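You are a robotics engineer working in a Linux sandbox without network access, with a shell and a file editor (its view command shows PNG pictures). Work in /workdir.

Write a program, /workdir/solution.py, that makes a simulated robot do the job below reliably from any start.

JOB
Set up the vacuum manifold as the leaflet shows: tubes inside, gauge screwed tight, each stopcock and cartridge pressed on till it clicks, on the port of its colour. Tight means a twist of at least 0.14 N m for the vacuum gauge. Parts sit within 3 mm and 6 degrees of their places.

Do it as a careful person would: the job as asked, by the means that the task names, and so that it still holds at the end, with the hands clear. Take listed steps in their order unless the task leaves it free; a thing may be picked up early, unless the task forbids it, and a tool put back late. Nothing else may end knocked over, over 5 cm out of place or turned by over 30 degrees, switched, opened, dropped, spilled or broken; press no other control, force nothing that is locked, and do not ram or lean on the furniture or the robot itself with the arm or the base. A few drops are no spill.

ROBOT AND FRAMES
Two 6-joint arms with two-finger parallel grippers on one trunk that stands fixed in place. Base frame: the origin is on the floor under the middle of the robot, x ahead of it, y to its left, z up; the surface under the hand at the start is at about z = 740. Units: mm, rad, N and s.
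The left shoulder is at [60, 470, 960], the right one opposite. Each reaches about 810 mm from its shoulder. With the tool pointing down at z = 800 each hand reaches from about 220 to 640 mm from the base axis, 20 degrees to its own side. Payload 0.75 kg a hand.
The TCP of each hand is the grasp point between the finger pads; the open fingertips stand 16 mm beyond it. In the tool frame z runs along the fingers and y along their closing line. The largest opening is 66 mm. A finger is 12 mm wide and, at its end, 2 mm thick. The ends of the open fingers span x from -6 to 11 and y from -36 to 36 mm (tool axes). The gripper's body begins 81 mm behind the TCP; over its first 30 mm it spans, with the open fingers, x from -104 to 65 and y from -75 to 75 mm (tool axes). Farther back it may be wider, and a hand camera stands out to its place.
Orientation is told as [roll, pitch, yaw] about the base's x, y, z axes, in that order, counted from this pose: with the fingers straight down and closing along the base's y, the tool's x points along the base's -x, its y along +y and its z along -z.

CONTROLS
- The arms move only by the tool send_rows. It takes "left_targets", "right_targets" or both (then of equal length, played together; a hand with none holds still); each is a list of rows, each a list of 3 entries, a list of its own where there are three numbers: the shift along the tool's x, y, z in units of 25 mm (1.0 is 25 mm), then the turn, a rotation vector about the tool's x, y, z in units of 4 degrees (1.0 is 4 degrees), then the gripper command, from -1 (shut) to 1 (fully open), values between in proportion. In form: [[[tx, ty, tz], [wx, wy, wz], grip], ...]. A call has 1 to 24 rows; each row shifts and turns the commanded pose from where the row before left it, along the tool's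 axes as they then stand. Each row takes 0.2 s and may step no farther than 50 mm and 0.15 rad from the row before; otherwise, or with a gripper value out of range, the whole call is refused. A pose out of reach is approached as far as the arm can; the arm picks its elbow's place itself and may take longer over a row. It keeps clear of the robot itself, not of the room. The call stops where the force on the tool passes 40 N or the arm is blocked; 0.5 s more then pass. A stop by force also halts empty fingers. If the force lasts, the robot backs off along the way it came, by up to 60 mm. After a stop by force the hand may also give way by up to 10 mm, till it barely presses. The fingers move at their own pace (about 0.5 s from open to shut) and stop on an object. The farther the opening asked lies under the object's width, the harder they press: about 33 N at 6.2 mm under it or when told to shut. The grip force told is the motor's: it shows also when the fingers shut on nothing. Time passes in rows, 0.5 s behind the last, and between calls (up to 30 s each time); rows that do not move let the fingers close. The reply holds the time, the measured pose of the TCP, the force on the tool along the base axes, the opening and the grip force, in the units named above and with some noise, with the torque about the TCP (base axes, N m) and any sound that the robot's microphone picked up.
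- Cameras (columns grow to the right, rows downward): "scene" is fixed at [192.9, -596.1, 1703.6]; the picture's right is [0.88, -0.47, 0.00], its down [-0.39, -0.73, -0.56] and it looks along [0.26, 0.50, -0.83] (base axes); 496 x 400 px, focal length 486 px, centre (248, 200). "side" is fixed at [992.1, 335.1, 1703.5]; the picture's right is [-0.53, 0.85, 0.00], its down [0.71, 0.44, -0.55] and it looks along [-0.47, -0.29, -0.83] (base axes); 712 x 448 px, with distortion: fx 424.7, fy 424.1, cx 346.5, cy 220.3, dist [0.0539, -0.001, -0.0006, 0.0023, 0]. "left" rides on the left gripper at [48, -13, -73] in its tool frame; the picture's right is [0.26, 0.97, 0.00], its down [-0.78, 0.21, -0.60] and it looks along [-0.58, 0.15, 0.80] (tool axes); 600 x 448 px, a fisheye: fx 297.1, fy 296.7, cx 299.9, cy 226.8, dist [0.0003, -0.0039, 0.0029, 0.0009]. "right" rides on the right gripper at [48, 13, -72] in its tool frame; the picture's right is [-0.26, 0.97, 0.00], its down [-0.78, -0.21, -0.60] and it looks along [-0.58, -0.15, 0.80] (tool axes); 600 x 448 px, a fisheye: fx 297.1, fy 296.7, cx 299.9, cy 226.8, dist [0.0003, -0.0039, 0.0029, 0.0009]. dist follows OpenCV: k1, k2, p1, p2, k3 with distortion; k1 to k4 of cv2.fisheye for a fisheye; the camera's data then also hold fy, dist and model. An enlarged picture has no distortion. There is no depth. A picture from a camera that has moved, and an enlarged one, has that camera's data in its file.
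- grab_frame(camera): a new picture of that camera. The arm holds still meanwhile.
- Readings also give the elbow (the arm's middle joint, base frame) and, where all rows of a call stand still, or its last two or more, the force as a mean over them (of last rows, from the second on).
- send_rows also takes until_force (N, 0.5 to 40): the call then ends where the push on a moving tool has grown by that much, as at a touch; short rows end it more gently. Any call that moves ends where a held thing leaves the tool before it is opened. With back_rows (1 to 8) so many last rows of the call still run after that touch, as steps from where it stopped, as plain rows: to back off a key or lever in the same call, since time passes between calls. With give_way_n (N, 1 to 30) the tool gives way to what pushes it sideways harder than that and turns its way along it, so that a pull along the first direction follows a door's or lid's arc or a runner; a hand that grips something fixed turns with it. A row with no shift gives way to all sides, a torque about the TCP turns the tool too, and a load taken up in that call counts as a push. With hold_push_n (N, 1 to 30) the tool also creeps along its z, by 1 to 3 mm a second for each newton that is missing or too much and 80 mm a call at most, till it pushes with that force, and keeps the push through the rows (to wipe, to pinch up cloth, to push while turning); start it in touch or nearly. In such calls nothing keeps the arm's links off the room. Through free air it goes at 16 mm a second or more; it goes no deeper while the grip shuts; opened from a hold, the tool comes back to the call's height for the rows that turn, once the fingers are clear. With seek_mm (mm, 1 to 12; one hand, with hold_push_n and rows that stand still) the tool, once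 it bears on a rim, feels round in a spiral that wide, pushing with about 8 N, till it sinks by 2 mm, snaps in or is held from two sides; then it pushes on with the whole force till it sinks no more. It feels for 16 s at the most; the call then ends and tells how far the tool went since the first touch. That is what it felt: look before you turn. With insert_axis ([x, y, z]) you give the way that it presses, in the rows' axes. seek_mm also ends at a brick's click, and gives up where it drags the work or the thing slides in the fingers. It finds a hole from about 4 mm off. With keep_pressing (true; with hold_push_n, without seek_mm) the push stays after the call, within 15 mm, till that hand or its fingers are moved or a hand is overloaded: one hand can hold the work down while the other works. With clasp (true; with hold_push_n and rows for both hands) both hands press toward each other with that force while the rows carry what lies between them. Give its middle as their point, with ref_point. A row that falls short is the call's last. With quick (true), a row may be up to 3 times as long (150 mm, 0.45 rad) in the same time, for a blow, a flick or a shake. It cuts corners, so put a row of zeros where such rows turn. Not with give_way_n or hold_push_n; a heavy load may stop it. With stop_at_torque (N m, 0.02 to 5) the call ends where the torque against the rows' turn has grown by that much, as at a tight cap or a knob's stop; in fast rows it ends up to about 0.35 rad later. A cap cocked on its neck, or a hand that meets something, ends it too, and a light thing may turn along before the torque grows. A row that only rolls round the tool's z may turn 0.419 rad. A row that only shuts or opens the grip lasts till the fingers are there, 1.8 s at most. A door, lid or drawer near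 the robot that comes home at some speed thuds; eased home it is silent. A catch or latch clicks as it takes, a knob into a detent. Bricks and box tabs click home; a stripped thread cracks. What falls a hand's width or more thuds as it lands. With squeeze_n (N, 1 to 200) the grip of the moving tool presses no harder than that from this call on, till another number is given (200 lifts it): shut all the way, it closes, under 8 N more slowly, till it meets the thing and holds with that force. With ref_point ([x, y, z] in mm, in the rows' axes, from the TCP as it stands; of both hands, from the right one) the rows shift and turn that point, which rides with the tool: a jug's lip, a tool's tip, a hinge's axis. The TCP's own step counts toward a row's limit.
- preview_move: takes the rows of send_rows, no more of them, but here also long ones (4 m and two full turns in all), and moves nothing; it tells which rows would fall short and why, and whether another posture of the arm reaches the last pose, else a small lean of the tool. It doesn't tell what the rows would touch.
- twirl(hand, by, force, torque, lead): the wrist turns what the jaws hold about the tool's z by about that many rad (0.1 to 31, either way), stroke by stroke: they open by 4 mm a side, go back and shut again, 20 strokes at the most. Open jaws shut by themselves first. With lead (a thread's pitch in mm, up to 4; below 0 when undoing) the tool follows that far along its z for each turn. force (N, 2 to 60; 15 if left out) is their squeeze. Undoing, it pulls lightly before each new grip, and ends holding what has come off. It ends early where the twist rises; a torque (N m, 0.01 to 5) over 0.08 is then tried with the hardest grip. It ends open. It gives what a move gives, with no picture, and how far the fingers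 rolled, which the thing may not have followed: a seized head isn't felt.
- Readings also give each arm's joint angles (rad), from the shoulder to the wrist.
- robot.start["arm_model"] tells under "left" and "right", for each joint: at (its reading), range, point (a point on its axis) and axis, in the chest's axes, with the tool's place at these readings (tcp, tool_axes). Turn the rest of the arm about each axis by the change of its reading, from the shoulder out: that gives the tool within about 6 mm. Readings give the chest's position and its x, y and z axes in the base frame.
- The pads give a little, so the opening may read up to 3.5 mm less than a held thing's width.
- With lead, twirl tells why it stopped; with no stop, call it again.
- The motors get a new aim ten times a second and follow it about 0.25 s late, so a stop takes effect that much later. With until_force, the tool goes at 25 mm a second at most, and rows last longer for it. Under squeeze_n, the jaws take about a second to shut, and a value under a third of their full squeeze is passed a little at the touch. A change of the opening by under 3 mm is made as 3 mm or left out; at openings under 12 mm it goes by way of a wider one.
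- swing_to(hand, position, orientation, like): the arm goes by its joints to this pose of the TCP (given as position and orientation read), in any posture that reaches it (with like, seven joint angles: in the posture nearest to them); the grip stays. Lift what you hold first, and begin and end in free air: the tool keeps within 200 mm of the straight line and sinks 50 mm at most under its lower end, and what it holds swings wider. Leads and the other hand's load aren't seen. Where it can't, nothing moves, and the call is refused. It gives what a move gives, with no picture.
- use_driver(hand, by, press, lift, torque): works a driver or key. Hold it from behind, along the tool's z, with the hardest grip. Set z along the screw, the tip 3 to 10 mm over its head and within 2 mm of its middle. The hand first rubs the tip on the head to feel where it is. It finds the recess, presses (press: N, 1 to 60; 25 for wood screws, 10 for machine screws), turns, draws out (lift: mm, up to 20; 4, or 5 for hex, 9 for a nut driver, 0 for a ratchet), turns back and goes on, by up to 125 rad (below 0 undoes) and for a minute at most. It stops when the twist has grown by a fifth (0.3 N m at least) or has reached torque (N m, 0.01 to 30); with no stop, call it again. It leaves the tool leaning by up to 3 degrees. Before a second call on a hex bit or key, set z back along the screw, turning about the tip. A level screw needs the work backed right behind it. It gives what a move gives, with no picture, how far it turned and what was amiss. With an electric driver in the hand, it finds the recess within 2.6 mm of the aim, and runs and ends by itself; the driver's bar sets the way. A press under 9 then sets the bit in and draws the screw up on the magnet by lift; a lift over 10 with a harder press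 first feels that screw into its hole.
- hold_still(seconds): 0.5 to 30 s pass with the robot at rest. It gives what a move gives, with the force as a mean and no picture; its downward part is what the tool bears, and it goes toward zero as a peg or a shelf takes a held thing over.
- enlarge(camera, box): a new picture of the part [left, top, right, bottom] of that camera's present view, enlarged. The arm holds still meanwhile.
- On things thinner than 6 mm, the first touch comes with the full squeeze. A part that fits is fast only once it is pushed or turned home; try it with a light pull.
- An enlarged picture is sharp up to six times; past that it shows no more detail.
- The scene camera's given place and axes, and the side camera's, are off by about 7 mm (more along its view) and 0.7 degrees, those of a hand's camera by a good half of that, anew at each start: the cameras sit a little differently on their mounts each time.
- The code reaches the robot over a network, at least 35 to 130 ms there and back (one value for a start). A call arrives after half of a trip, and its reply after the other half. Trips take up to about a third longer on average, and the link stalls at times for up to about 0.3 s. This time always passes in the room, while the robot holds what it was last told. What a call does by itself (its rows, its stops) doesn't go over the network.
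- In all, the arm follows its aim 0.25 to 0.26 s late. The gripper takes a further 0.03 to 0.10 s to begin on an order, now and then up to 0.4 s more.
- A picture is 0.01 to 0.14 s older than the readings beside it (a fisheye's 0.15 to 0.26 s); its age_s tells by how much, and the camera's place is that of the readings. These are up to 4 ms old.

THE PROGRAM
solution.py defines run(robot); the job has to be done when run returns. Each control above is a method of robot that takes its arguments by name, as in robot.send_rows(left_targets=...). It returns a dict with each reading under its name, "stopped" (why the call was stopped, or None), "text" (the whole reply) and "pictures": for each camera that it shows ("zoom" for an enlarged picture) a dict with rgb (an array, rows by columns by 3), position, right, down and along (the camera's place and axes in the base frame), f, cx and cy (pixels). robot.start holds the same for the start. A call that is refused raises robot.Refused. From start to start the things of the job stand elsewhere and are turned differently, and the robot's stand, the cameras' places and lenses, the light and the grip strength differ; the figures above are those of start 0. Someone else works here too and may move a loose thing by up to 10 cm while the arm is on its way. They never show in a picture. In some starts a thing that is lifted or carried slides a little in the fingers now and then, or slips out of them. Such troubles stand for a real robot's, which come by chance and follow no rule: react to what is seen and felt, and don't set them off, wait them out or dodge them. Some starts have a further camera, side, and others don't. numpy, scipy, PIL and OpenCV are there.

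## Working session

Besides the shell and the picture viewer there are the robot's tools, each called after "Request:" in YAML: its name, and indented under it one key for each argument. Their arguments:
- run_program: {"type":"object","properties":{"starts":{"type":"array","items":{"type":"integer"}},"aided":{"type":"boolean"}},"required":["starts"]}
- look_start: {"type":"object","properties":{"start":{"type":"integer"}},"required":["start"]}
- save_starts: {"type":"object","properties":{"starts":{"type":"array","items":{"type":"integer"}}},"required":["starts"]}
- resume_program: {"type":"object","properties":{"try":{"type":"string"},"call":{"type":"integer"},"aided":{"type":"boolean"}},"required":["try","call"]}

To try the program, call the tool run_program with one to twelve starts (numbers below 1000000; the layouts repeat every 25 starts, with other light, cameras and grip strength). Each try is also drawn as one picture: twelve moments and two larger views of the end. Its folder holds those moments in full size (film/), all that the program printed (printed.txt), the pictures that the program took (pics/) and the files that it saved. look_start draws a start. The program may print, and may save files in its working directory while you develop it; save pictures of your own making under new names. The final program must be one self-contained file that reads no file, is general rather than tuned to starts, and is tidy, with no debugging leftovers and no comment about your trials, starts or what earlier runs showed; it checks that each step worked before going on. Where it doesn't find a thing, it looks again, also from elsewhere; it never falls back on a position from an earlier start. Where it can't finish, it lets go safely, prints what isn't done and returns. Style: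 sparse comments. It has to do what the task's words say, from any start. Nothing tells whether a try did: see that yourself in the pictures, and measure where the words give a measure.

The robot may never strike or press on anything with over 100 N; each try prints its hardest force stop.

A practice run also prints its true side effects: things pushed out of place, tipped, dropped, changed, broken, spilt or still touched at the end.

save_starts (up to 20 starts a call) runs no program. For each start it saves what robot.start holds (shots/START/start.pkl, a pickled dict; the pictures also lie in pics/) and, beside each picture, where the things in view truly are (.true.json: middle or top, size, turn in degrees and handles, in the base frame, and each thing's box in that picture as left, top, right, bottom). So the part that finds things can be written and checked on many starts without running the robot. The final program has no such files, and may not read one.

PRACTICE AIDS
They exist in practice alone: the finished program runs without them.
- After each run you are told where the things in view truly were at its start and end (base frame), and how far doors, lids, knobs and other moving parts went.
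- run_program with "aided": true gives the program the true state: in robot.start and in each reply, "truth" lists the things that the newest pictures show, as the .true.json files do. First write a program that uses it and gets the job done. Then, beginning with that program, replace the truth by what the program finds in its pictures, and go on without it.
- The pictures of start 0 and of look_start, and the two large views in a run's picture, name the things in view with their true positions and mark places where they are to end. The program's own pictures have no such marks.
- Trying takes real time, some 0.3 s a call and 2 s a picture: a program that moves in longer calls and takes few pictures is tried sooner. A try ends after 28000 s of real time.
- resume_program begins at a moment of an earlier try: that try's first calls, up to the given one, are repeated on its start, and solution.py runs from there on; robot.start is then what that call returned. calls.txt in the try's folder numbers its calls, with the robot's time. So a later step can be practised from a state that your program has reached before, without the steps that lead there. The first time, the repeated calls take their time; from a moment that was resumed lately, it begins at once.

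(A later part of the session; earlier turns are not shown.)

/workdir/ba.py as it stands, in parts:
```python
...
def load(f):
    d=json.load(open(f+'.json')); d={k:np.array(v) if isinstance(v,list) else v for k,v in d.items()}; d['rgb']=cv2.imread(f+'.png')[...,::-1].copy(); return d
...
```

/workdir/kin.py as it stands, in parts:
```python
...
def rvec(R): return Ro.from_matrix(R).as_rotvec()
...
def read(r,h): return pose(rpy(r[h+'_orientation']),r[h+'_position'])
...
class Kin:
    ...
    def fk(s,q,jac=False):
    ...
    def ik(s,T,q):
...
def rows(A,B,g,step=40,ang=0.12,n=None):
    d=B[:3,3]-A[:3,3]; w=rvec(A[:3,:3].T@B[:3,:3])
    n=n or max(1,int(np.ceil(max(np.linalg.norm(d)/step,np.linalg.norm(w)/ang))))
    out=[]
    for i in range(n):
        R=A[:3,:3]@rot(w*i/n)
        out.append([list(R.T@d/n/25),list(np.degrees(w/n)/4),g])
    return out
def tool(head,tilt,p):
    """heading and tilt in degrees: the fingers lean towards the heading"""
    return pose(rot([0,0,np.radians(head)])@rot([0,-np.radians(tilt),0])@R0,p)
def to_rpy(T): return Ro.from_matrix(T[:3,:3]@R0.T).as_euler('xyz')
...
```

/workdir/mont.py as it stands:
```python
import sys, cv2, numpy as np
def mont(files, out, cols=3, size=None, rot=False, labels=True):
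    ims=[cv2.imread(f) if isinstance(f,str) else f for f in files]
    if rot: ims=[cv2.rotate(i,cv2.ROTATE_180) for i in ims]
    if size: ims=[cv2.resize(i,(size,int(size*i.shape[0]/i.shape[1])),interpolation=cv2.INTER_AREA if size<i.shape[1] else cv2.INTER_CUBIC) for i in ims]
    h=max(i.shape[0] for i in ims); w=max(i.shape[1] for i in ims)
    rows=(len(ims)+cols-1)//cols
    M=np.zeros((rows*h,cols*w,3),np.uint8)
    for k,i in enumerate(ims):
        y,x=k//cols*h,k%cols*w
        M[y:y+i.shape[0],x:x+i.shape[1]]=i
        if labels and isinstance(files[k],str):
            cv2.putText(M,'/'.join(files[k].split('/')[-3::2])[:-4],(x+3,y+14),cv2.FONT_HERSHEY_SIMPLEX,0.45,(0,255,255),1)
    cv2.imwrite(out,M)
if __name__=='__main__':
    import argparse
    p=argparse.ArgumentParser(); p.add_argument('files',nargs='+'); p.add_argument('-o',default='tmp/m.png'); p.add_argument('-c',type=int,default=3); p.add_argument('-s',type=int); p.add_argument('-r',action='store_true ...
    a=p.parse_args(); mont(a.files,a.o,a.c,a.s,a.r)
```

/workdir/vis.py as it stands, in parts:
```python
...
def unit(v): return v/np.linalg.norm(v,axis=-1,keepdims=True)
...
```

```bash
cd /workdir && cat > solution.py <<'EOF'
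import numpy as np, sys, pickle
sys.path.insert(0,'/workdir')
from kin import *
def run(robot):
    log=[]
    h='right'; K=Kin(robot.start,h); S={}
    def go(q,tag):
        T=K.fk(q); out=rows(S['C'],T,1); S['C']=T
        r=robot.send_rows(right_targets=out+[[[0,0,0],[0,0,0],1]]*1)
        r.pop('pictures'); log.append((tag,q.copy(),r))
    T=tool(60,20,[400,-100,930])
    q=K.ik(T,np.array(robot.start[h+'_joint angles'])[J])
    robot.swing_to(hand=h,position=list(T[:3,3]),orientation=list(to_rpy(T)),like=list(np.insert(q,2,0)))
    S['C']=T
    q=q+np.array([.02,.06,.04,.02,.02,.02]); go(q,'base')
    for i in range(25):
        q=q+0.001; go(q,'up')
    for i in range(60):
        q=q-0.001; go(q,'down')
    for i in range(10):
        q=q-0.005; go(q,'down5')
    for i in range(10):
        q=q+0.02; go(q,'up20')
    s=dict(robot.start); s.pop('pictures')
    pickle.dump((s,log),open('log.pkl','wb'))
EOF
cat > t.py <<'EOF'
import pickle,sys,glob
from kin import *
np.set_printoptions(precision=1,suppress=True,linewidth=200)
s,log=pickle.load(open(sorted(glob.glob('runs/010_*/log.pkl'))[0],'rb'))
h='right';K=Kin(s,h);q0=log[0][1]
for tag,Q,r in log:
    q=np.array(r[h+'_joint angles'])[J]; q2=K.ik(read(r,h),q)
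    F,Jm=K.fk(q,True); w=F[:3,3]-F[:3,2]*199.7
    f=np.array(r[h+'_contact_force']); m=np.array(r[h+'_wrist_torque'])
    Jw=Jm[:3]+np.cross(Jm[3:].T,w-F[:3,3]).T
    tau=-(Jw.T@f/1000+Jm[3:].T@m)
    print(tag,'%.1f'%r['time_s'],'%.0f'%((Q-q0)[0]*1000),'q',(q-q0.round(3))*1000,'e',(Q-q2)*1000,'tau',tau*10)
EOF
```

```text
(no output)
```

Request:
run_program:
  starts: [1]

```text
start 1: the program ran to its end; ended at 112 s after 107 calls; force stops 0; side effects: none; picture: runs/010_start1/film.png
truly, at the start (base frame, mm): manifold tank middle [452.0, 61.0, 793.0], turned -76.0 degrees; tube carrier middle [382.0, 381.0, 786.0], turned -72.0 degrees; manifold lid middle [626.0, 384.0, 763.0], turned -88.0 degrees; collection tube middle [651.0, -254.0, 787.0], turned -80.0 degrees; collection tube middle [658.0, -294.0, 787.0], turned -80.0 degrees; collection tube middle [664.0, -333.0, 787.0], turned -80.0 degrees; collection tube middle [671.0, -372.0, 787.0], turned -80.0 degrees; collection tube middle [678.0, -412.0, 787.0], turned -80.0 degrees; red stopcock middle [339.0, -247.0, 764.0], turned -73.0 degrees; red cartridge middle [578.0, -275.0, 782.0], turned -86.0 degrees; yellow stopcock middle [363.0, -323.0, 764.0], turned -73.0 degrees; yellow cartridge middle [569.0, -155.0, 782.0], turned -86.0 degrees; green stopcock middle [315.0, -171.0, 764.0], turned -73.0 degrees; green cartridge middle [581.0, -315.0, 782.0], turned -86.0 degrees; blue stopcock middle [327.0, -209.0, 764.0], turned -73.0 degrees; blue cartridge middle [575.0, -235.0, 782.0], turned -86.0 degrees
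truly, at the end (base frame, mm): manifold tank middle [452.0, 61.0, 793.0], turned -76.0 degrees; tube carrier middle [382.0, 381.0, 786.0], turned -72.0 degrees; manifold lid middle [626.0, 384.0, 763.0], turned -88.0 degrees; collection tube middle [651.0, -254.0, 787.0], turned -80.0 degrees; collection tube middle [658.0, -294.0, 787.0], turned -80.0 degrees; collection tube middle [664.0, -333.0, 787.0], turned -80.0 degrees; collection tube middle [671.0, -372.0, 787.0], turned -80.0 degrees; collection tube middle [678.0, -412.0, 787.0], turned -80.0 degrees; red stopcock middle [339.0, -247.0, 764.0], turned -73.0 degrees; red cartridge middle [578.0, -275.0, 782.0], turned -86.0 degrees; yellow stopcock middle [363.0, -323.0, 764.0], turned -73.0 degrees; yellow cartridge middle [569.0, -155.0, 782.0], turned -86.0 degrees; green stopcock middle [315.0, -171.0, 764.0], turned -73.0 degrees; green cartridge middle [581.0, -315.0, 782.0], turned -86.0 degrees; blue stopcock middle [327.0, -209.0, 764.0], turned -73.0 degrees; blue cartridge middle [575.0, -235.0, 782.0], turned -86.0 degrees
```

```bash
cd /workdir && python3 t.py | sed 's/  */ /g'
```

```text
base 2.6 0 q [-2. 3. 0. -5. -1. -4.] e [ 3.4 -2.6 0.2 3.2 0.3 4.8] tau [ 1.8 14.6 13.7 1.1 2.7 0.8]
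up 3.7 1 q [-2. 4. 1. -5. -1. -4.] e [ 2. -2.9 -0.2 5.6 1.4 2.7] tau [ 3.4 18.5 14.5 1.4 -0.3 1. ]
up 4.7 2 q [-1. 4. 7. 2. -1. -4.] e [ 1.8 -2.7 -4.6 -1.6 2.8 6.1] tau [-2.3 13.4 9.5 0.9 -0.3 0.6]
up 5.8 3 q [-1. 8. 7. 2. 1. -2.] e [ 1.6 -4.5 -3. 1.8 1.6 2.5] tau [-1.4 18.6 4. -0.7 3.3 -0.4]
up 6.8 4 q [3. 8. 7. 2. 1. 0.] e [ 1.7 -3.2 -3.7 -0. 3.3 6.5] tau [ 4.1 12.6 4.6 -0.6 1. -0.3]
up 7.8 5 q [3. 8. 8. 2. 1. 0.] e [ 2.3 -3.2 -3.1 2.4 1.9 6.1] tau [ 1.2 11.9 12.3 -0.5 -2.8 0. ]
up 8.8 6 q [ 5. 11. 8. 2. 5. 1.] e [ 1.4 -5.2 -2. 2.9 0.6 5.6] tau [ 3. 14. 1.3 -0.6 3.2 0. ]
up 9.8 7 q [ 5. 11. 8. 6. 5. 7.] e [ 1.6 -4.3 -1.6 0.3 -0.1 1.1] tau [ 3.4 17.2 6. 0.9 3.1 0.4]
up 10.9 8 q [ 5. 11. 10. 6. 5. 7.] e [ 2.2 -2.9 -2.3 1.2 2.3 1.9] tau [-0.6 12.9 12.9 0.9 -0.9 0.7]
up 11.9 9 q [ 8. 13. 10. 6. 6. 10.] e [ 1. -4.9 0.1 2.3 -0. -1.4] tau [-0.4 11.9 11.6 -0.7 2. -0.1]
up 13.0 10 q [ 8. 13. 10. 6. 6. 10.] e [ 2. -3.9 -0. 2.8 1.9 2. ] tau [ 1.1 14.6 11.9 -0.6 -0.4 -0.3]
up 14.0 11 q [10. 15. 12. 4. 8. 13.] e [ 0. -3.7 -1.8 5.9 3.3 -3.1] tau [ 2.1 18.2 9. -0.9 2.1 -0.1]
up 15.1 12 q [10. 17. 15. 13. 8. 10.] e [ 0.7 -5.1 -1.7 0.5 3.1 0.7] tau [-3.3 13.8 13.8 0.9 0.8 0.5]
up 16.1 13 q [10. 17. 15. 13. 13. 10.] e [ 1.9 -3.9 -2.7 0.6 0.5 2.3] tau [ 3. 16.7 2.3 -0.8 2.8 -0.4]
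up 17.1 14 q [12. 18. 17. 13. 13. 10.] e [ 2.6 -3.9 -2.5 2.8 -0.5 2.2] tau [ 1.9 14.1 12.7 -0.3 -2.6 0. ]
up 18.1 15 q [13. 22. 17. 11. 20. 15.] e [ 1.6 -8. -1.7 5.4 -6. -0.1] tau [ 1. 17.5 -7. -0.3 2.3 0.1]
up 19.2 16 q [13. 22. 17. 11. 20. 15.] e [ 2.4 -7.2 -0.4 6.4 -5.1 0.7] tau [ 2.3 17.2 -5.3 -0.6 1.4 0.1]
up 20.2 17 q [13. 24. 17. 16. 20. 13.] e [ 3.7 -5.5 -1.2 0. -2.3 2.8] tau [ 1.2 13.6 11.3 0.5 -3.1 0.1]
up 21.2 18 q [13. 24. 22. 16. 17. 13.] e [ 4.1 -4.7 -4.5 1.3 1.3 3.4] tau [ 2.1 5.3 10.7 0.7 -3.1 0.2]
up 22.4 19 q [17. 27. 21. 15. 26. 20.] e [ 1.6 -7.9 -2.3 3.3 -6.3 -2.3] tau [-3.2 11.8 3.2 1. -2.7 0.6]
up 23.4 20 q [17. 27. 22. 16. 22. 20.] e [ 2. -7.8 -0.4 4.3 -4.2 -2.7] tau [ 2. 11.1 7.2 0.5 -3.4 0.3]
up 24.4 21 q [17. 27. 22. 22. 22. 20.] e [ 3. -7.2 -0.5 0.3 -1.4 -0.4] tau [-2.9 17.7 -2.2 1.2 0.6 0.9]
up 25.5 22 q [20. 29. 22. 20. 22. 22.] e [ 1.7 -5.7 -0.8 1.6 0.6 -1.8] tau [ 1.3 17.6 -0.5 -0.7 1. -0.3]
up 26.5 23 q [22. 29. 22. 18. 22. 26.] e [ 0.5 -7.1 2.7 3.6 -1.3 -1.9] tau [-1.2 12. 11.2 -0.8 -0.5 -0.1]
up 27.5 24 q [22. 29. 22. 25. 26. 22.] e [ 1.4 -6.7 3. -1.5 -3.3 0.7] tau [ 0.2 15.8 4.1 0.5 2.3 0.2]
up 28.6 25 q [22. 31. 22. 25. 31. 24.] e [ 2.9 -6.3 3.2 -2.7 -6.5 3.2] tau [ 1.7 19.4 -0.6 -0.4 3.2 0.1]
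down 29.6 24 q [22. 32. 22. 23. 33. 26.] e [ 1.6 -9. 3. -0.4 -8.9 -0.3] tau [ 2.8 13.2 2.6 -1. -2.9 -0.3]
down 30.6 23 q [22. 32. 22. 22. 31. 26.] e [ 0.3 -10. 1.5 0.7 -8. -2.7] tau [ 3.1 10.9 -1. -0.9 -2.4 -0.5]
down 31.7 22 q [22. 32. 22. 22. 31. 26.] e [ -0.5 -11.4 0.7 -0.3 -8.8 -3.5] tau [-1.3 16.1 -8.1 -1. 0.9 -0.9]
down 32.7 21 q [22. 32. 21. 22. 31. 26.] e [ -1.4 -12.4 0.2 -1.3 -10.3 -4.4] tau [-2.6 10.5 -7.9 -0.4 0.8 -0.4]
down 33.7 20 q [22. 32. 21. 16. 26. 24.] e [ -2.5 -13.1 -1.3 4.4 -5.8 -6.2] tau [-4.6 9.2 -7.7 0.7 1.7 0. ]
down 34.7 19 q [20. 34. 21. 16. 27. 24.] e [ -1.2 -13.9 -2.4 0.6 -7.7 -3.3] tau [-3.6 6.6 -8. 0.6 3.4 -0.1]
down 35.7 18 q [19. 34. 21. 16. 26. 20.] e [ -1.1 -14.9 -3.4 1.2 -6.3 -3.9] tau [-0.1 1.4 -1.4 0.6 -1.6 0.1]
down 36.8 17 q [17. 34. 21. 16. 26. 19.] e [ -0.9 -15.9 -4.1 0. -7.8 -3.8] tau [-0.2 1.5 -7.6 0.6 0.1 0.1]
down 37.8 16 q [17. 34. 19. 16. 26. 19.] e [ -1.7 -17.2 -3.8 -0.9 -9.8 -4.8] tau [ -3.8 3.9 -15.3 0.4 1.2 0.4]
down 38.8 15 q [17. 34. 19. 16. 19. 19.] e [ -2.3 -18.7 -3.5 -1.8 -4.4 -4.8] tau [-1.5 -2.5 2.4 -0.5 -3.5 -0.4]
down 39.8 14 q [15. 34. 19. 16. 19. 17.] e [ -1.6 -19.3 -5.7 -3.5 -3.9 -3.5] tau [ -1.5 -2.8 -13.5 -0.3 -0.1 -0.5]
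down 40.9 13 q [13. 32. 19. 16. 19. 17.] e [ -0.8 -20. -5.3 -4.6 -6.8 -2.9] tau [ 1.6 -1.8 -16.3 -0.6 3. -0.3]
down 42.0 12 q [13. 32. 17. 6. 17. 19.] e [ -2.2 -21.4 -4.6 6.4 -6.6 -9.8] tau [ 1.8 -4.1 -8.5 -0.4 -2.6 -0.1]
down 43.0 11 q [13. 32. 17. 6. 17. 19.] e [ -2.8 -21.7 -6.3 4.6 -5.7 -9.8] tau [ 3.5 -2.5 -12. -0.8 0.6 -0.4]
down 44.1 10 q [12. 32. 17. 6. 17. 19.] e [ -2.2 -23.8 -5.4 3.4 -7.7 -9.2] tau [ 0.4 -10.7 -15. -0.7 -0.7 -0.4]
down 45.1 9 q [12. 32. 15. 6. 17. 19.] e [ -3. -24.2 -6.7 1.8 -7.2 -9.5] tau [ -0.6 -8.6 -18.7 -0.8 0.5 -0.6]
down 46.1 8 q [10. 32. 14. 6. 12. 8.] e [ -2.5 -24.9 -6.1 1.4 -3.5 -0.2] tau [ -2.9 -7. -14.3 -0.7 -0.1 -0.2]
down 47.2 7 q [10. 32. 10. 6. 13. 8.] e [ -2.7 -25.6 -4.2 -0. -5.9 -0.4] tau [ -3.3 -1.3 -15. -0.7 2.9 -0.3]
down 48.3 6 q [ 8. 32. 10. 6. 13. 7.] e [ -2. -26.9 -3.4 1.2 -8. -1.3] tau [ -1. -10.8 -18.5 -0.6 1. -0.5]
down 49.3 5 q [ 6. 32. 8. 6. 13. 5.] e [ -1.8 -26.8 -4.5 -0.3 -9.2 -0.8] tau [ -2.4 -6.8 -17.3 -0.3 2. -0. ]
down 50.4 4 q [ 6. 32. 8. 6. 5. 3.] e [ -2.4 -28.3 -3.8 -1.2 -2.1 1. ] tau [ 0.3 -12.6 3.1 -1.3 -3.1 -0.9]
down 51.4 3 q [ 3. 32. 8. 4. 5. 1.] e [ -0.8 -29.3 -4.9 -2.3 -3.2 0.7] tau [ 1.5 -14.3 -6.4 -1. 1.5 -0.7]
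down 52.4 2 q [ 3. 32. 8. 4. 5. 1.] e [ -1.6 -29.4 -6.9 -4.1 -2.2 0.5] tau [ -1.3 -10.8 -3.9 -0.8 1.7 -0.7]
down 53.4 1 q [ 3. 31. 8. 4. 1. 1.] e [ -2.5 -30.8 -6. -3.6 -1.2 -1.3] tau [ -6. -20.5 7.2 -1. -3.4 -0.6]
down 54.5 0 q [ 1. 31. 8. 4. -1. 0.] e [ -1.7 -30.6 -10. -3.7 1.7 0.2] tau [ 0.6 -16.1 -4.8 -0.9 -0.7 -0.8]
down 55.5 -1 q [ 1. 31. 8. 2. -2. 0.] e [ -2.6 -31.2 -9.6 -2.8 1.4 -1.9] tau [ -5.3 -20.5 5.6 -0.7 -3.3 -0.6]
down 56.5 -2 q [-2. 31. 8. 2. -2. -4.] e [ -0.7 -32.5 -10.1 -4.4 -0.1 0.3] tau [ -3.5 -12.4 -6.3 -0.4 -0.6 -0.6]
down 57.8 -3 q [-2. 29. 8. 2. -2. -4.] e [ -1.3 -32.3 -12.2 -5. 0.9 -0.5] tau [ -3.1 -19.1 -8.7 -0.5 -1.1 -0.4]
down 58.8 -4 q [-4. 29. 5. 1. -1. -4.] e [ -1.5 -33.1 -8.6 -3.8 -3.5 -1.6] tau [ -4.5 -20.5 -11.9 -1.1 -0.3 -1. ]
down 59.8 -5 q [-4. 29. 5. 1. -1. -4.] e [ -1.3 -33.5 -9.9 -5.8 -3.1 -0.7] tau [ 0.1 -18.5 -10.9 -1.2 -0.2 -0.9]
down 60.9 -6 q [-6. 29. 5. -3. -9. -4.] e [ -0.6 -34.3 -9.9 -5.7 2.3 -1.4] tau [ 2.9 -26. 7.1 -1. -3.1 -1. ]
down 61.9 -7 q [-6. 29. 5. -3. -9. -4.] e [ -1.6 -35.1 -10.8 -6.7 1. -2.4] tau [ -3.1 -24.6 -1.4 -0.8 -1.1 -0.8]
down 62.9 -8 q [-6. 27. 5. -3. -9. -6.] e [ -1.6 -35.6 -12.2 -5.5 0.3 -3.8] tau [ -2.9 -22. -11.2 -1. 1.3 -0.8]
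down 63.9 -9 q [ -8. 27. 3. -3. -9. -14.] e [ -1.5 -36.6 -12. -7. 0.7 3.4] tau [ -6. -25.9 -9.4 -0.9 -3.1 -0.4]
down 65.0 -10 q [ -9. 27. 3. -3. -11. -16.] e [ -1.8 -36.9 -12.2 -5.5 -1.2 1.4] tau [ -1.6 -21. -11.7 -0.7 -0.9 -0.4]
down 66.0 -11 q [ -9. 27. 3. -5. -11. -14.] e [ -1.7 -37.6 -13.3 -6.8 -0.6 3.6] tau [ -0.3 -27.4 -10.1 -1.2 -2. -0.7]
down 67.0 -12 q [-11. 25. 0. -8. -11. -14.] e [ -1.8 -37.6 -11.6 -4.8 -0.6 3.4] tau [ -2.9 -23.2 -18. -0.4 0.6 -0.4]
down 68.1 -13 q [-11. 25. -2. -10. -11. -14.] e [ -2.2 -38.8 -11. -3.3 -2.4 1.3] tau [ 0.3 -27.4 -12.3 -0.8 -3.3 -0.3]
down 69.1 -14 q [-13. 25. -2. -13. -11. -14.] e [ -1.2 -38.5 -12.4 -1.4 -2.7 0.4] tau [ -1.6 -23.7 -10.8 -0.8 -0.9 -0.4]
down 70.1 -15 q [-15. 24. -6. -15. -11. -14.] e [ -0.8 -38.8 -9.2 1.1 -3.8 -1.8] tau [ -0.1 -24.1 -7.6 -0.7 -2.9 -0.4]
down 71.2 -16 q [-15. 24. -7. -17. -11. -14.] e [ -1.8 -39. -9.1 1.2 -2.2 -3.4] tau [ 0.2 -25.9 -19. -0.9 1.5 -0.3]
down 72.2 -17 q [-15. 24. -9. -19. -11. -14.] e [ -2.1 -40. -8.8 1.2 -5.4 -2.7] tau [ -2.5 -26.9 -2.7 -0.8 -2.5 -0.6]
down 73.2 -18 q [-16. 22. -11. -19. -11. -14.] e [ -1.9 -40.9 -7.1 1.8 -6.7 -3.6] tau [ -3.9 -22.1 -15.9 -0.9 2.6 -0.8]
down 74.2 -19 q [-16. 22. -11. -22. -11. -14.] e [ -2.1 -41.4 -8.1 2.5 -6.9 -4. ] tau [ -0.4 -28.5 -15.8 -0.8 -0.9 -0.4]
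down 75.2 -20 q [-20. 20. -11. -19. -25. -23.] e [ 0.1 -40.6 -8. -2. 3.8 2.5] tau [ 0.9 -24.3 4.8 -0.4 0.6 -0.2]
down 76.3 -21 q [-20. 20. -11. -20. -23. -23.] e [ -1. -40.4 -10.1 -1. 3.2 2. ] tau [ -0.7 -24.9 -5.5 -0.7 3.2 -0.5]
down 77.3 -22 q [-20. 18. -11. -24. -23. -23.] e [ -1.9 -40.7 -11.4 1.1 2.6 1. ] tau [ -0.6 -27.4 -5.5 -1. -3.2 -0.6]
down 78.3 -23 q [-22. 18. -13. -24. -23. -23.] e [ -2.4 -41.5 -11.4 0.7 0.4 -2. ] tau [ -3.3 -27.6 -7.3 -1. -1.9 -0.7]
down 79.3 -24 q [-23. 18. -13. -24. -23. -23.] e [ -1.6 -42.7 -10.3 -1.1 -1.6 -0.8] tau [ -2.7 -25. -11.8 -0.9 2.1 -0.7]
down 80.4 -25 q [-23. 17. -14. -26. -23. -23.] e [ -2.1 -42. -11.4 1.5 -1.3 -1.8] tau [ 0.8 -26.3 -15.9 -1.1 1. -0.6]
down 81.4 -26 q [-23. 17. -14. -26. -22. -23.] e [ -2.5 -42.7 -11. 0.4 -4. -2.3] tau [ 2.5 -30.6 -17.6 -0.8 3.4 -0.7]
down 82.5 -27 q [-23. 13. -16. -31. -27. -23.] e [ -3.5 -40.2 -12.1 2.8 -0.4 -4.7] tau [ -3.8 -35. -7.1 -0.8 -3. -0.8]
down 83.5 -28 q [-23. 13. -16. -31. -29. -23.] e [ -4.8 -39.7 -14.3 3.6 0.9 -7.1] tau [ -1.8 -31.4 -10.3 -0.8 -0.5 -0.3]
down 84.6 -29 q [-27. 13. -20. -31. -25. -25.] e [ -3.2 -40.8 -11.2 1.4 -2.5 -5.1] tau [ -1.3 -28. -15.5 -0.5 1.8 -0.5]
down 85.6 -30 q [-27. 11. -20. -33. -25. -25.] e [ -3.6 -41.7 -10.7 0.9 -4.9 -4. ] tau [ -0.1 -26.4 -8.6 -1.1 -1.3 -0.6]
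down 86.6 -31 q [-27. 10. -20. -36. -32. -25.] e [ -4.8 -39.2 -12.9 5.8 2.7 -7.2] tau [ -3.3 -30.5 -3.6 -0.9 -3.5 -0.6]
down 87.6 -32 q [-27. 10. -20. -36. -32. -25.] e [ -5.6 -40.3 -12.3 4.9 0.2 -8.2] tau [ -8.5 -29.2 -8. -0.3 -3.2 -0.5]
down 88.7 -33 q [-29. 8. -21. -36. -32. -27.] e [ -4. -40.9 -13.4 2.6 -0.4 -5.8] tau [ -0.3 -30.3 -16. -0.5 1.1 -0.3]
down 89.7 -34 q [-30. 8. -21. -36. -32. -27.] e [ -5.1 -41.9 -12.6 3.1 -2.9 -8. ] tau [ -1.4 -27.2 -16. -0.7 2. -0.7]
down 90.7 -35 q [-32. 6. -23. -39. -37. -28.] e [ -3.8 -40.9 -12.1 3.4 2.3 -6.1] tau [ -3.7 -29.3 -0.8 -1. -3.5 -0.7]
down5 91.8 -40 q [-39. 4. -28. -39. -37. -35.] e [ -2.2 -43.9 -11.5 1.3 -2.3 -7.1] tau [ 0.6 -30.5 -18.8 -1.2 2.2 -1. ]
down5 92.8 -45 q [-46. -3. -30. -43. -44. -49.] e [ -0.4 -42.9 -14.5 -1.9 -1.9 2. ] tau [ -1.9 -29.6 -15.9 -0.4 -3.4 -0.2]
down5 93.8 -50 q [-51. -6. -37. -46. -48. -53.] e [ 0.7 -44.6 -11.7 -4.9 -2.6 4.2] tau [ -0.3 -27.9 -13.7 -0.7 -2. -0.8]
down5 95.0 -55 q [-57. -13. -41. -48. -51. -58.] e [ 0.8 -41.5 -16.3 -8. -3.8 2.9] tau [ -1.1 -30.6 -14.8 -0.7 -3.1 -0.6]
down5 96.0 -60 q [-58. -17. -47. -64. -58. -58.] e [ -2.9 -41.8 -12.4 2.3 -1.9 -2.1] tau [ -0.5 -28.4 -16.5 -0.9 0.3 -0.5]
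down5 97.0 -65 q [-64. -22. -49. -64. -63. -65.] e [ -1.7 -42.4 -16.3 -3.6 -0.7 0.1] tau [ -2.9 -29.2 -15.4 -0.8 -3.3 -0.6]
down5 98.1 -70 q [-70. -27. -58. -64. -67. -70.] e [ -0.3 -43. -10.6 -5.2 -3.4 -0.1] tau [ -3.9 -27.8 -10. -1. -3.6 -0.6]
down5 99.3 -75 q [-74. -30. -63. -74. -72. -72.] e [ -1.7 -44.1 -11.7 -0.1 -4.3 -5. ] tau [ -1. -31. -11.5 -0.9 -3.3 -0.6]
down5 100.3 -80 q [-81. -34. -68. -74. -76. -81.] e [ 1.7 -46.5 -11.1 -7. -6.4 1.6] tau [ -3.2 -25.6 -15.4 0.3 -0.8 -0. ]
down5 101.3 -85 q [-83. -44. -70. -85. -83. -88.] e [ -1.6 -41.4 -15. -3.1 -3.5 3.9] tau [ -0. -29.5 -15.2 -0.5 -2.8 -0.4]
up20 102.3 -65 q [-72. -44. -65. -66. -70. -72.] e [ 7.1 -21.3 -0.2 -1.2 4.8 6.7] tau [-0.1 3.3 13.8 1.2 2.7 0.9]
up20 103.4 -45 q [-51. -39. -44. -46. -48. -56.] e [ 6.5 -6. -2.8 1.3 4.1 10.2] tau [ 1.4 15.8 13.6 1.3 3.4 1. ]
up20 104.4 -25 q [-32. -22. -21. -27. -32. -30.] e [ 6. -3.9 -3.6 2.5 5.8 4.1] tau [ 1.8 14.3 13.3 0.3 3.2 0.4]
up20 105.4 -5 q [ -9. -4. 1. -10. -11. -13.] e [ 4.8 -1.4 -6.5 4.3 6.3 9.1] tau [ 3.1 17.9 13.6 1. 1.9 0.8]
up20 106.5 15 q [12. 20. 15. 8. 13. 15.] e [ 2.4 -3.7 -2.4 7.2 4.1 0.2] tau [ 2. 14.7 11.8 1.3 2.2 0.8]
up20 107.5 35 q [31. 45. 29. 30. 31. 31.] e [ 4.1 -9. 6.3 3.9 2.3 2.8] tau [ 2.1 19.2 13.9 1.1 3.5 0.8]
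up20 108.6 55 q [50. 66. 48. 51. 55. 52.] e [ 4.2 -10.3 6.7 2. -1.4 4.1] tau [ 1.2 21.9 11.4 0.6 3.4 0.4]
up20 109.6 75 q [71. 83. 68. 70. 76. 71.] e [ 4.1 -8. 6.6 4.3 -0. 2.7] tau [ 0.2 13.8 11.5 0.9 2.7 1. ]
up20 110.6 95 q [ 88. 100. 96. 90. 88. 87.] e [ 5.9 -5.3 -1.3 3.8 6.8 6.9] tau [ 5.7 18.4 13. 1.1 1.6 0.9]
up20 111.7 115 q [111. 121. 118. 112. 104. 106.] e [ 3.4 -8.1 -1.8 2.5 7.7 9.3] tau [-0.4 17.1 5.5 1.5 3. 0.9]
```

```bash
cd /workdir && cat > t.py <<'EOF'
import pickle,sys,glob
from kin import *
import cv2
np.set_printoptions(precision=1,suppress=True,linewidth=200)
s,log=pickle.load(open(sorted(glob.glob('runs/010_*/log.pkl'))[0],'rb'))
h='right';K=Kin(s,h);q0=log[0][1]
kp=np.array([90,122,230,43,80,20.])
D=[];D2=[];D3=[]
for tag,Q,r in log:
    q=np.array(r[h+'_joint angles'])[J]; q2=K.ik(read(r,h),q)
    F,Jm=K.fk(q,True); w=F[:3,3]-F[:3,2]*199.7
    f=np.array(r[h+'_contact_force']); m=np.array(r[h+'_wrist_torque'])
    Jw=Jm[:3]+np.cross(Jm[3:].T,w-F[:3,3]).T
    tau=-(Jw.T@f/1000+Jm[3:].T@m)
    qi=q2+tau/kp; qi[1]-=0.018
    A=K.fk(qi);B=K.fk(Q)
    D.append(np.r_[A[:3,3]-B[:3,3],rvec(A[:3,:3]@B[:3,:3].T)*1000]); D2.append((qi-Q)*1000); D3.append((q2-q)*1000)
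D=np.array(D);D2=np.array(D2);D3=np.array(D3)
print(D.std(0),D2.std(0),D3.std(0),D3.mean(0)); print(np.corrcoef(D2.T).round(2)*10)
im=np.full((6*150,1500,3),255,np.uint8)
for k,A in enumerate((D,D2)):
  for i in range(6):
    sc=15 if (k==0 and i<3) else 6
    P=np.c_[k*750+np.arange(len(A))*7,75+150*i-(A[:,i]-A[:,i].mean())*sc].astype(np.int32)
    cv2.polylines(im,[P],False,(0,0,0),1,cv2.LINE_AA)
    for p in P: cv2.circle(im,tuple(p),2,(0,0,255),-1)
cv2.imwrite('tmp/a.png',im)
EOF
python3 t.py
```

```text
[1.  0.9 1.4 3.1 3.7 4.1] [2.6 3.1 4.3 3.3 4.7 3.7] [0.6 0.8 0.9 1.1 1.1 1.2] [-0.   0.   0.1  0.2 -0.2 -0.1]
[[10.  -1.5 -0.9 -4.3  1.6  1.7]
 [-1.5 10.  -5.3  0.8  5.1 -0. ]
 [-0.9 -5.3 10.   1.6 -8.7 -3.5]
 [-4.3  0.8  1.6 10.  -0.8 -4.5]
 [ 1.6  5.1 -8.7 -0.8 10.   3.4]
 [ 1.7 -0.  -3.5 -4.5  3.4 10. ]]
```

View /workdir/tmp/a.png

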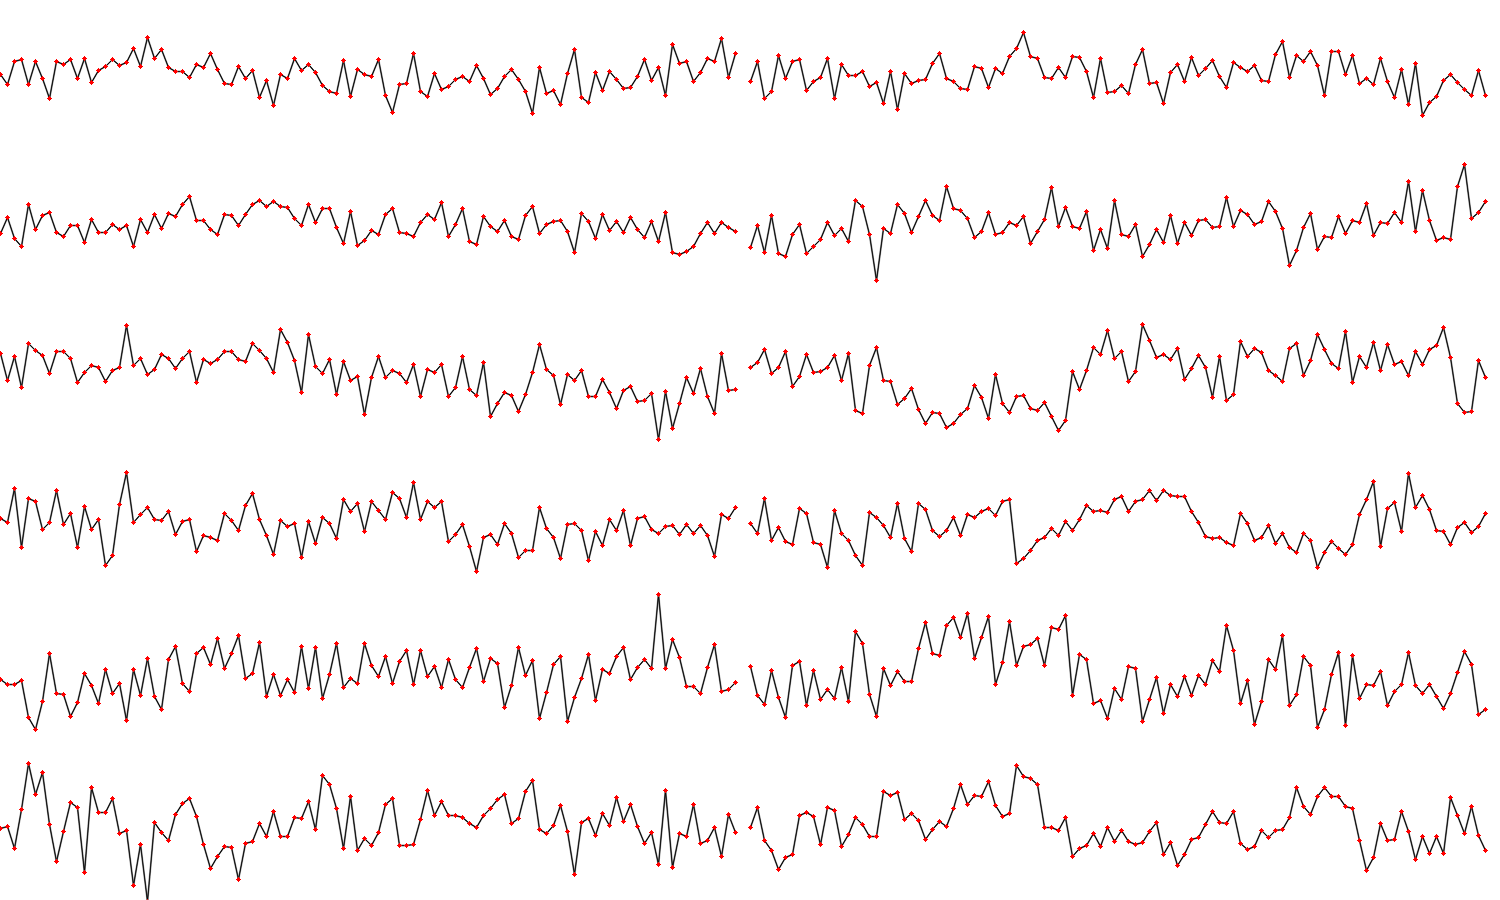

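```bash
cd /workdir && python3 mont.py shots/{1,2,3,4,5,6,7,8,9,10,11,12}/pics/000_scene.png -o tmp/a.png -c 4 -s 490; ls shots/*/pics/000_side.png; python3 - <<'EOF'
import json,glob
for s in range(13):
    T={}
    for f in glob.glob(f'/workdir/shots/{s}/pics/*.true.json'):
        for t in json.load(open(f))['things']: T.setdefault(t['name'],set()).add((t['centre'][0],t['centre'][1],t['yaw']))
    print(s,{k.split()[-1][:4]+k[:2]:sorted(v)[len(v)//2] if 'tube'!=k[-4:] else sorted(v,key=lambda a:a[1])[-1] for k,v in T.items() if k.split()[0] not in('yellow','blue','red','purple') }, [k for k in T if 'gauge' in k or 'rack' in k or 'leaf' in k])
EOF
```

```text
shots/0/pics/000_side.png
shots/1/pics/000_side.png
shots/10/pics/000_side.png
shots/11/pics/000_side.png
shots/12/pics/000_side.png
shots/2/pics/000_side.png
shots/3/pics/000_side.png
shots/4/pics/000_side.png
shots/5/pics/000_side.png
shots/6/pics/000_side.png
shots/7/pics/000_side.png
shots/8/pics/000_side.png
shots/9/pics/000_side.png
0 {'tankma': (463.0, 67.0, -68.0), 'carrtu': (404.0, 356.0, -118.0), 'lidma': (621.0, 362.0, -88.0), 'tubeco': (682.0, -258.0, -104.0), 'stopgr': (368.0, -133.0, -98.0), 'cartgr': (558.0, -283.0, -89.0)} []
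1 {'tankma': (452.0, 61.0, -76.0), 'carrtu': (382.0, 381.0, -72.0), 'lidma': (626.0, 384.0, -88.0), 'tubeco': (651.0, -254.0, -80.0), 'stopgr': (315.0, -171.0, -73.0), 'cartgr': (581.0, -315.0, -86.0)} []
2 {'tankma': (473.0, 26.0, -81.0), 'carrtu': (389.0, 352.0, -68.0), 'lidma': (635.0, 360.0, -90.0), 'tubeco': (690.0, -227.0, -101.0), 'stopgr': (381.0, -164.0, -79.0), 'cartgr': (579.0, -414.0, -85.0)} []
3 {'tankma': (525.0, 33.0, -71.0), 'carrtu': (401.0, 353.0, -109.0), 'lidma': (626.0, 368.0, -92.0), 'tubeco': (674.0, -257.0, -95.0), 'stopgr': (299.0, -189.0, -58.0), 'cartgr': (568.0, -420.0, -89.0)} []
4 {'tankma': (470.0, 56.0, -76.0), 'carrtu': (424.0, 378.0, -103.0), 'lidma': (619.0, 350.0, -88.0), 'tubeco': (633.0, -251.0, -88.0), 'stopgr': (364.0, -197.0, -102.0), 'cartgr': (549.0, -401.0, -89.0)} []
5 {'tankma': (485.0, 64.0, -88.0), 'carrtu': (430.0, 339.0, -67.0), 'lidma': (627.0, 363.0, -91.0), 'tubeco': (687.0, -268.0, -107.0), 'stopgr': (455.0, -191.0, -111.0), 'cartgr': (546.0, -420.0, -93.0)} []
6 {'tankma': (513.0, 50.0, -95.0), 'carrtu': (493.0, 382.0, -92.0), 'lidma': (626.0, 377.0, -92.0), 'tubeco': (632.0, -212.0, -84.0), 'stopgr': (393.0, -181.0, -109.0), 'cartgr': (564.0, -363.0, -87.0)} []
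7 {'tankma': (456.0, 4.0, -95.0), 'carrtu': (379.0, 297.0, -68.0), 'lidma': (635.0, 360.0, -90.0), 'tubeco': (650.0, -185.0, -88.0), 'stopgr': (338.0, -178.0, -64.0), 'cartgr': (559.0, -417.0, -95.0)} []
8 {'tankma': (509.0, 68.0, -61.0), 'carrtu': (480.0, 378.0, -87.0), 'lidma': (626.0, 365.0, -91.0), 'tubeco': (662.0, -187.0, -94.0), 'stopgr': (433.0, -122.0, -96.0), 'cartgr': (580.0, -367.0, -81.0)} []
9 {'tankma': (497.0, 49.0, -71.0), 'carrtu': (441.0, 332.0, -88.0), 'lidma': (621.0, 379.0, -88.0), 'tubeco': (682.0, -249.0, -78.0), 'stopgr': (342.0, -199.0, -69.0), 'cartgr': (588.0, -383.0, -98.0)} []
10 {'tankma': (538.0, 40.0, -101.0), 'carrtu': (420.0, 361.0, -109.0), 'lidma': (621.0, 363.0, -88.0), 'tubeco': (651.0, -233.0, -74.0), 'stopgr': (379.0, -176.0, -87.0), 'cartgr': (580.0, -361.0, -91.0)} []
11 {'tankma': (458.0, 19.0, -92.0), 'carrtu': (450.0, 383.0, -117.0), 'lidma': (635.0, 360.0, -90.0), 'tubeco': (626.0, -219.0, -87.0), 'stopgr': (418.0, -156.0, -89.0), 'cartgr': (561.0, -333.0, -87.0)} []
12 {'tankma': (479.0, 62.0, -100.0), 'carrtu': (445.0, 390.0, -69.0), 'lidma': (630.0, 371.0, -91.0), 'tubeco': (661.0, -169.0, -88.0), 'stopgr': (388.0, -136.0, -86.0), 'cartgr': (551.0, -312.0, -98.0)} []
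```

View /workdir/tmp/a.png

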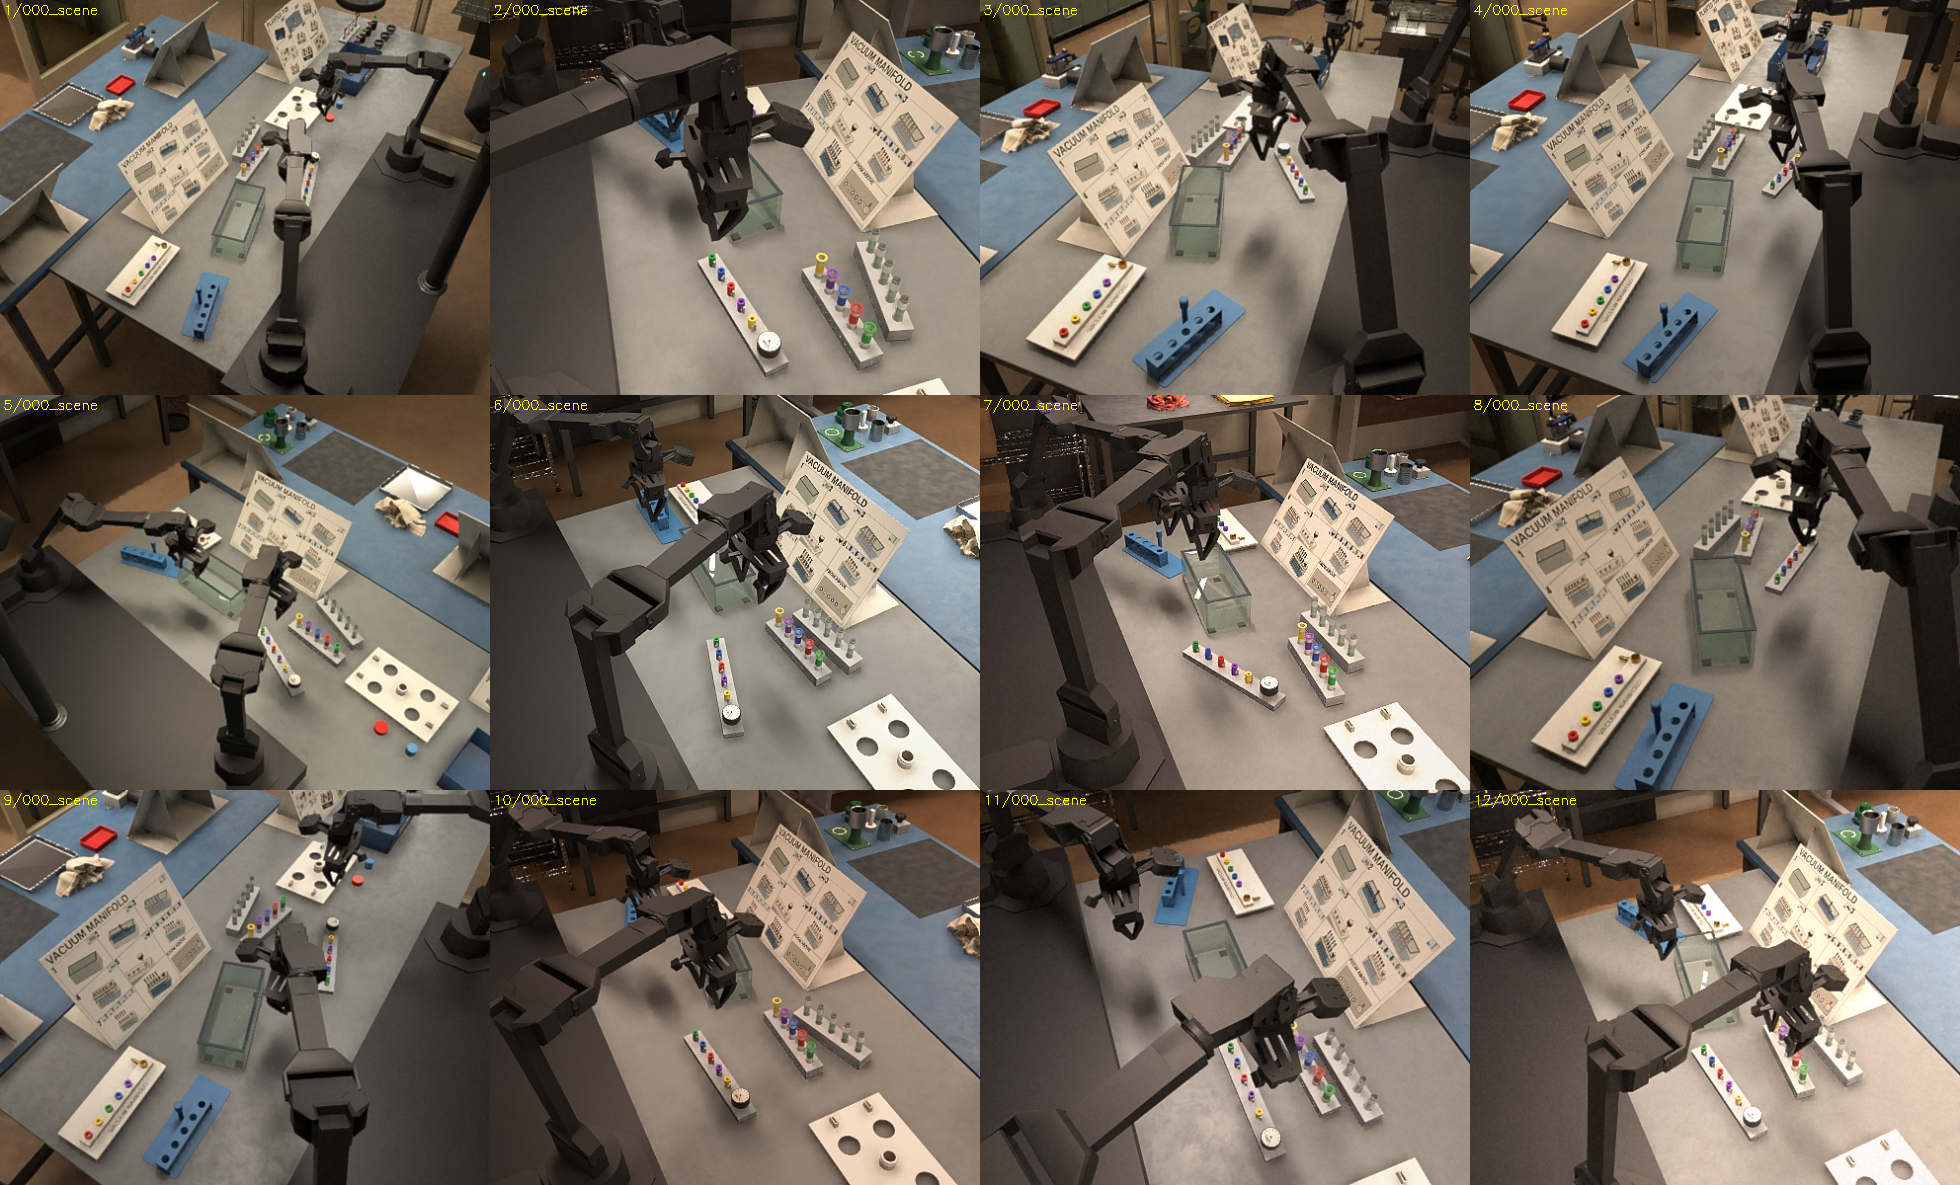

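```bash
cd /workdir && cat > t.py <<'EOF'
from ba import *
def ray(s,u,v):
    p=load(f'shots/{s}/pics/000_scene'); k=496/490
    d=p['right']*(u*k-p['cx'])/p['f']+p['down']*(v*k-p['cy'])/p['f']+p['along']
    return p['position'],unit(d)
def tri(obs):
    A=np.zeros((3,3));b=np.zeros(3);R=[]
    for s,u,v in obs:
        c=(s-1)%4*490;r=(s-1)//4*395
        o,d=ray(s,u-c,v-r); M=np.eye(3)-np.outer(d,d);A+=M;b+=M@o;R.append((o,M))
    x=np.linalg.solve(A,b); return x,[round(float(np.linalg.norm(M@(x-o))),1) for o,M in R]
# leaflet corners
print('top left',tri([(9,40,953),(2,855,32),(6,806,452),(7,1303,459),(8,1505,511),(11,1352,817),(3,1047,148),(5,256,472)]))
print('top right',tri([(9,179,862),(2,957,130),(6,917,532),(7,1395,517),(8,1634,444),(11,1454,938),(3,1167,83),(5,352,509)]))
print('bottom left',tri([(9,103,1046),(8,1590,660),(3,1125,255),(7,1264,558)]))
print('bottom right',tri([(9,210,948),(2,867,231),(6,853,627),(7,1342,616),(8,1678,566),(11,1361,1026),(5,319,600)]))
# plate edge
rows=[]
for s,u,v in [(2,593,131),(2,613,390),(5,85,591),(5,303,768),(9,378,995),(9,322,1160),(6,620,632),(6,690,780),(8,1876,577),(8,1828,785),(10,608,965),(10,672,1180),(11,1080,965),(11,1125,1075)]:
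    c=(s-1)%4*490;r=(s-1)//4*395
    o,d=ray(s,u-c,v-r); print(s,[(o+d*(z-o[2])/d[2])[:2].round() for z in (740,790,833)])
EOF
python3 t.py
```

```text
top left (array([ 856.86,  216.23, 1003.47]), [38.6, 22.5, 46.6, 31.0, 42.9, 20.4, 33.1, 29.9])
top right (array([ 828.67, -221.65, 1014.98]), [47.1, 18.4, 70.7, 22.7, 26.0, 17.0, 75.9, 41.9])
bottom left (array([718.91, 238.59, 717.69]), [53.0, 20.4, 65.9, 16.4])
bottom right (array([ 743.72, -186.41,  703.81]), [21.6, 51.1, 60.7, 40.9, 27.2, 12.2, 25.3])
2 [array([189., 424.]), array([192., 344.]), array([194., 275.])]
2 [array([ 155., -355.]), array([ 160., -383.]), array([ 164., -407.])]
5 [array([151., 388.]), array([134., 344.]), array([119., 306.])]
5 [array([ 199., -585.]), array([ 180., -596.]), array([ 164., -605.])]
9 [array([ 199., -244.]), array([ 196., -204.]), array([ 193., -169.])]
9 [array([139., 245.]), array([139., 261.]), array([138., 275.])]
6 [array([208.,   5.]), array([198., -42.]), array([190., -82.])]
6 [array([ 188., -444.]), array([ 179., -469.]), array([ 172., -490.])]
8 [array([ 193., -261.]), array([ 193., -189.]), array([ 194., -127.])]
8 [array([186., 360.]), array([187., 391.]), array([187., 417.])]
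10 [array([291., 257.]), array([281., 193.]), array([272., 138.])]
10 [array([ 217., -452.]), array([ 210., -480.]), array([ 204., -504.])]
11 [array([148., 195.]), array([154., 152.]), array([160., 116.])]
11 [array([ 190., -140.]), array([ 194., -164.]), array([ 198., -185.])]
```

```bash
cd /workdir && cd runs/007_start0/pics && python3 - <<'EOF'
import cv2,numpy as np,sys
sys.path.insert(0,'/workdir')
from mont import mont
ims=[(255*(cv2.imread(f'{n}_zoom.png')/255)**0.5).astype(np.uint8) for n in ('005','008','011','024','026','030')]
mont(ims,'/workdir/tmp/a.png',3)
EOF
cat ../calls.txt | cut -c1-150 | head -34
```

```text
1 2.5 s swing_to
2 3.9 s swing_to
3 5.2 s send_rows
4 5.2 s enlarge
5 5.3 s enlarge
6 6.9 s send_rows
7 6.9 s enlarge
8 7.0 s enlarge
9 8.5 s send_rows
10 8.6 s enlarge
11 8.6 s enlarge
12 10.2 s send_rows
13 10.2 s enlarge
14 10.2 s enlarge
15 12.4 s send_rows
16 13.6 s swing_to
17 14.7 s swing_to
18 16.2 s swing_to
19 16.9 s swing_to
20 18.3 s send_rows
21 18.3 s enlarge
22 19.9 s send_rows
23 19.9 s enlarge
24 21.3 s swing_to
25 23.0 s send_rows
26 23.1 s enlarge
27 24.8 s send_rows
28 24.9 s enlarge
29 26.2 s swing_to
30 27.9 s send_rows
31 28.0 s enlarge
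32 29.7 s send_rows
33 29.8 s enlarge
34 31.6 s swing_to
```

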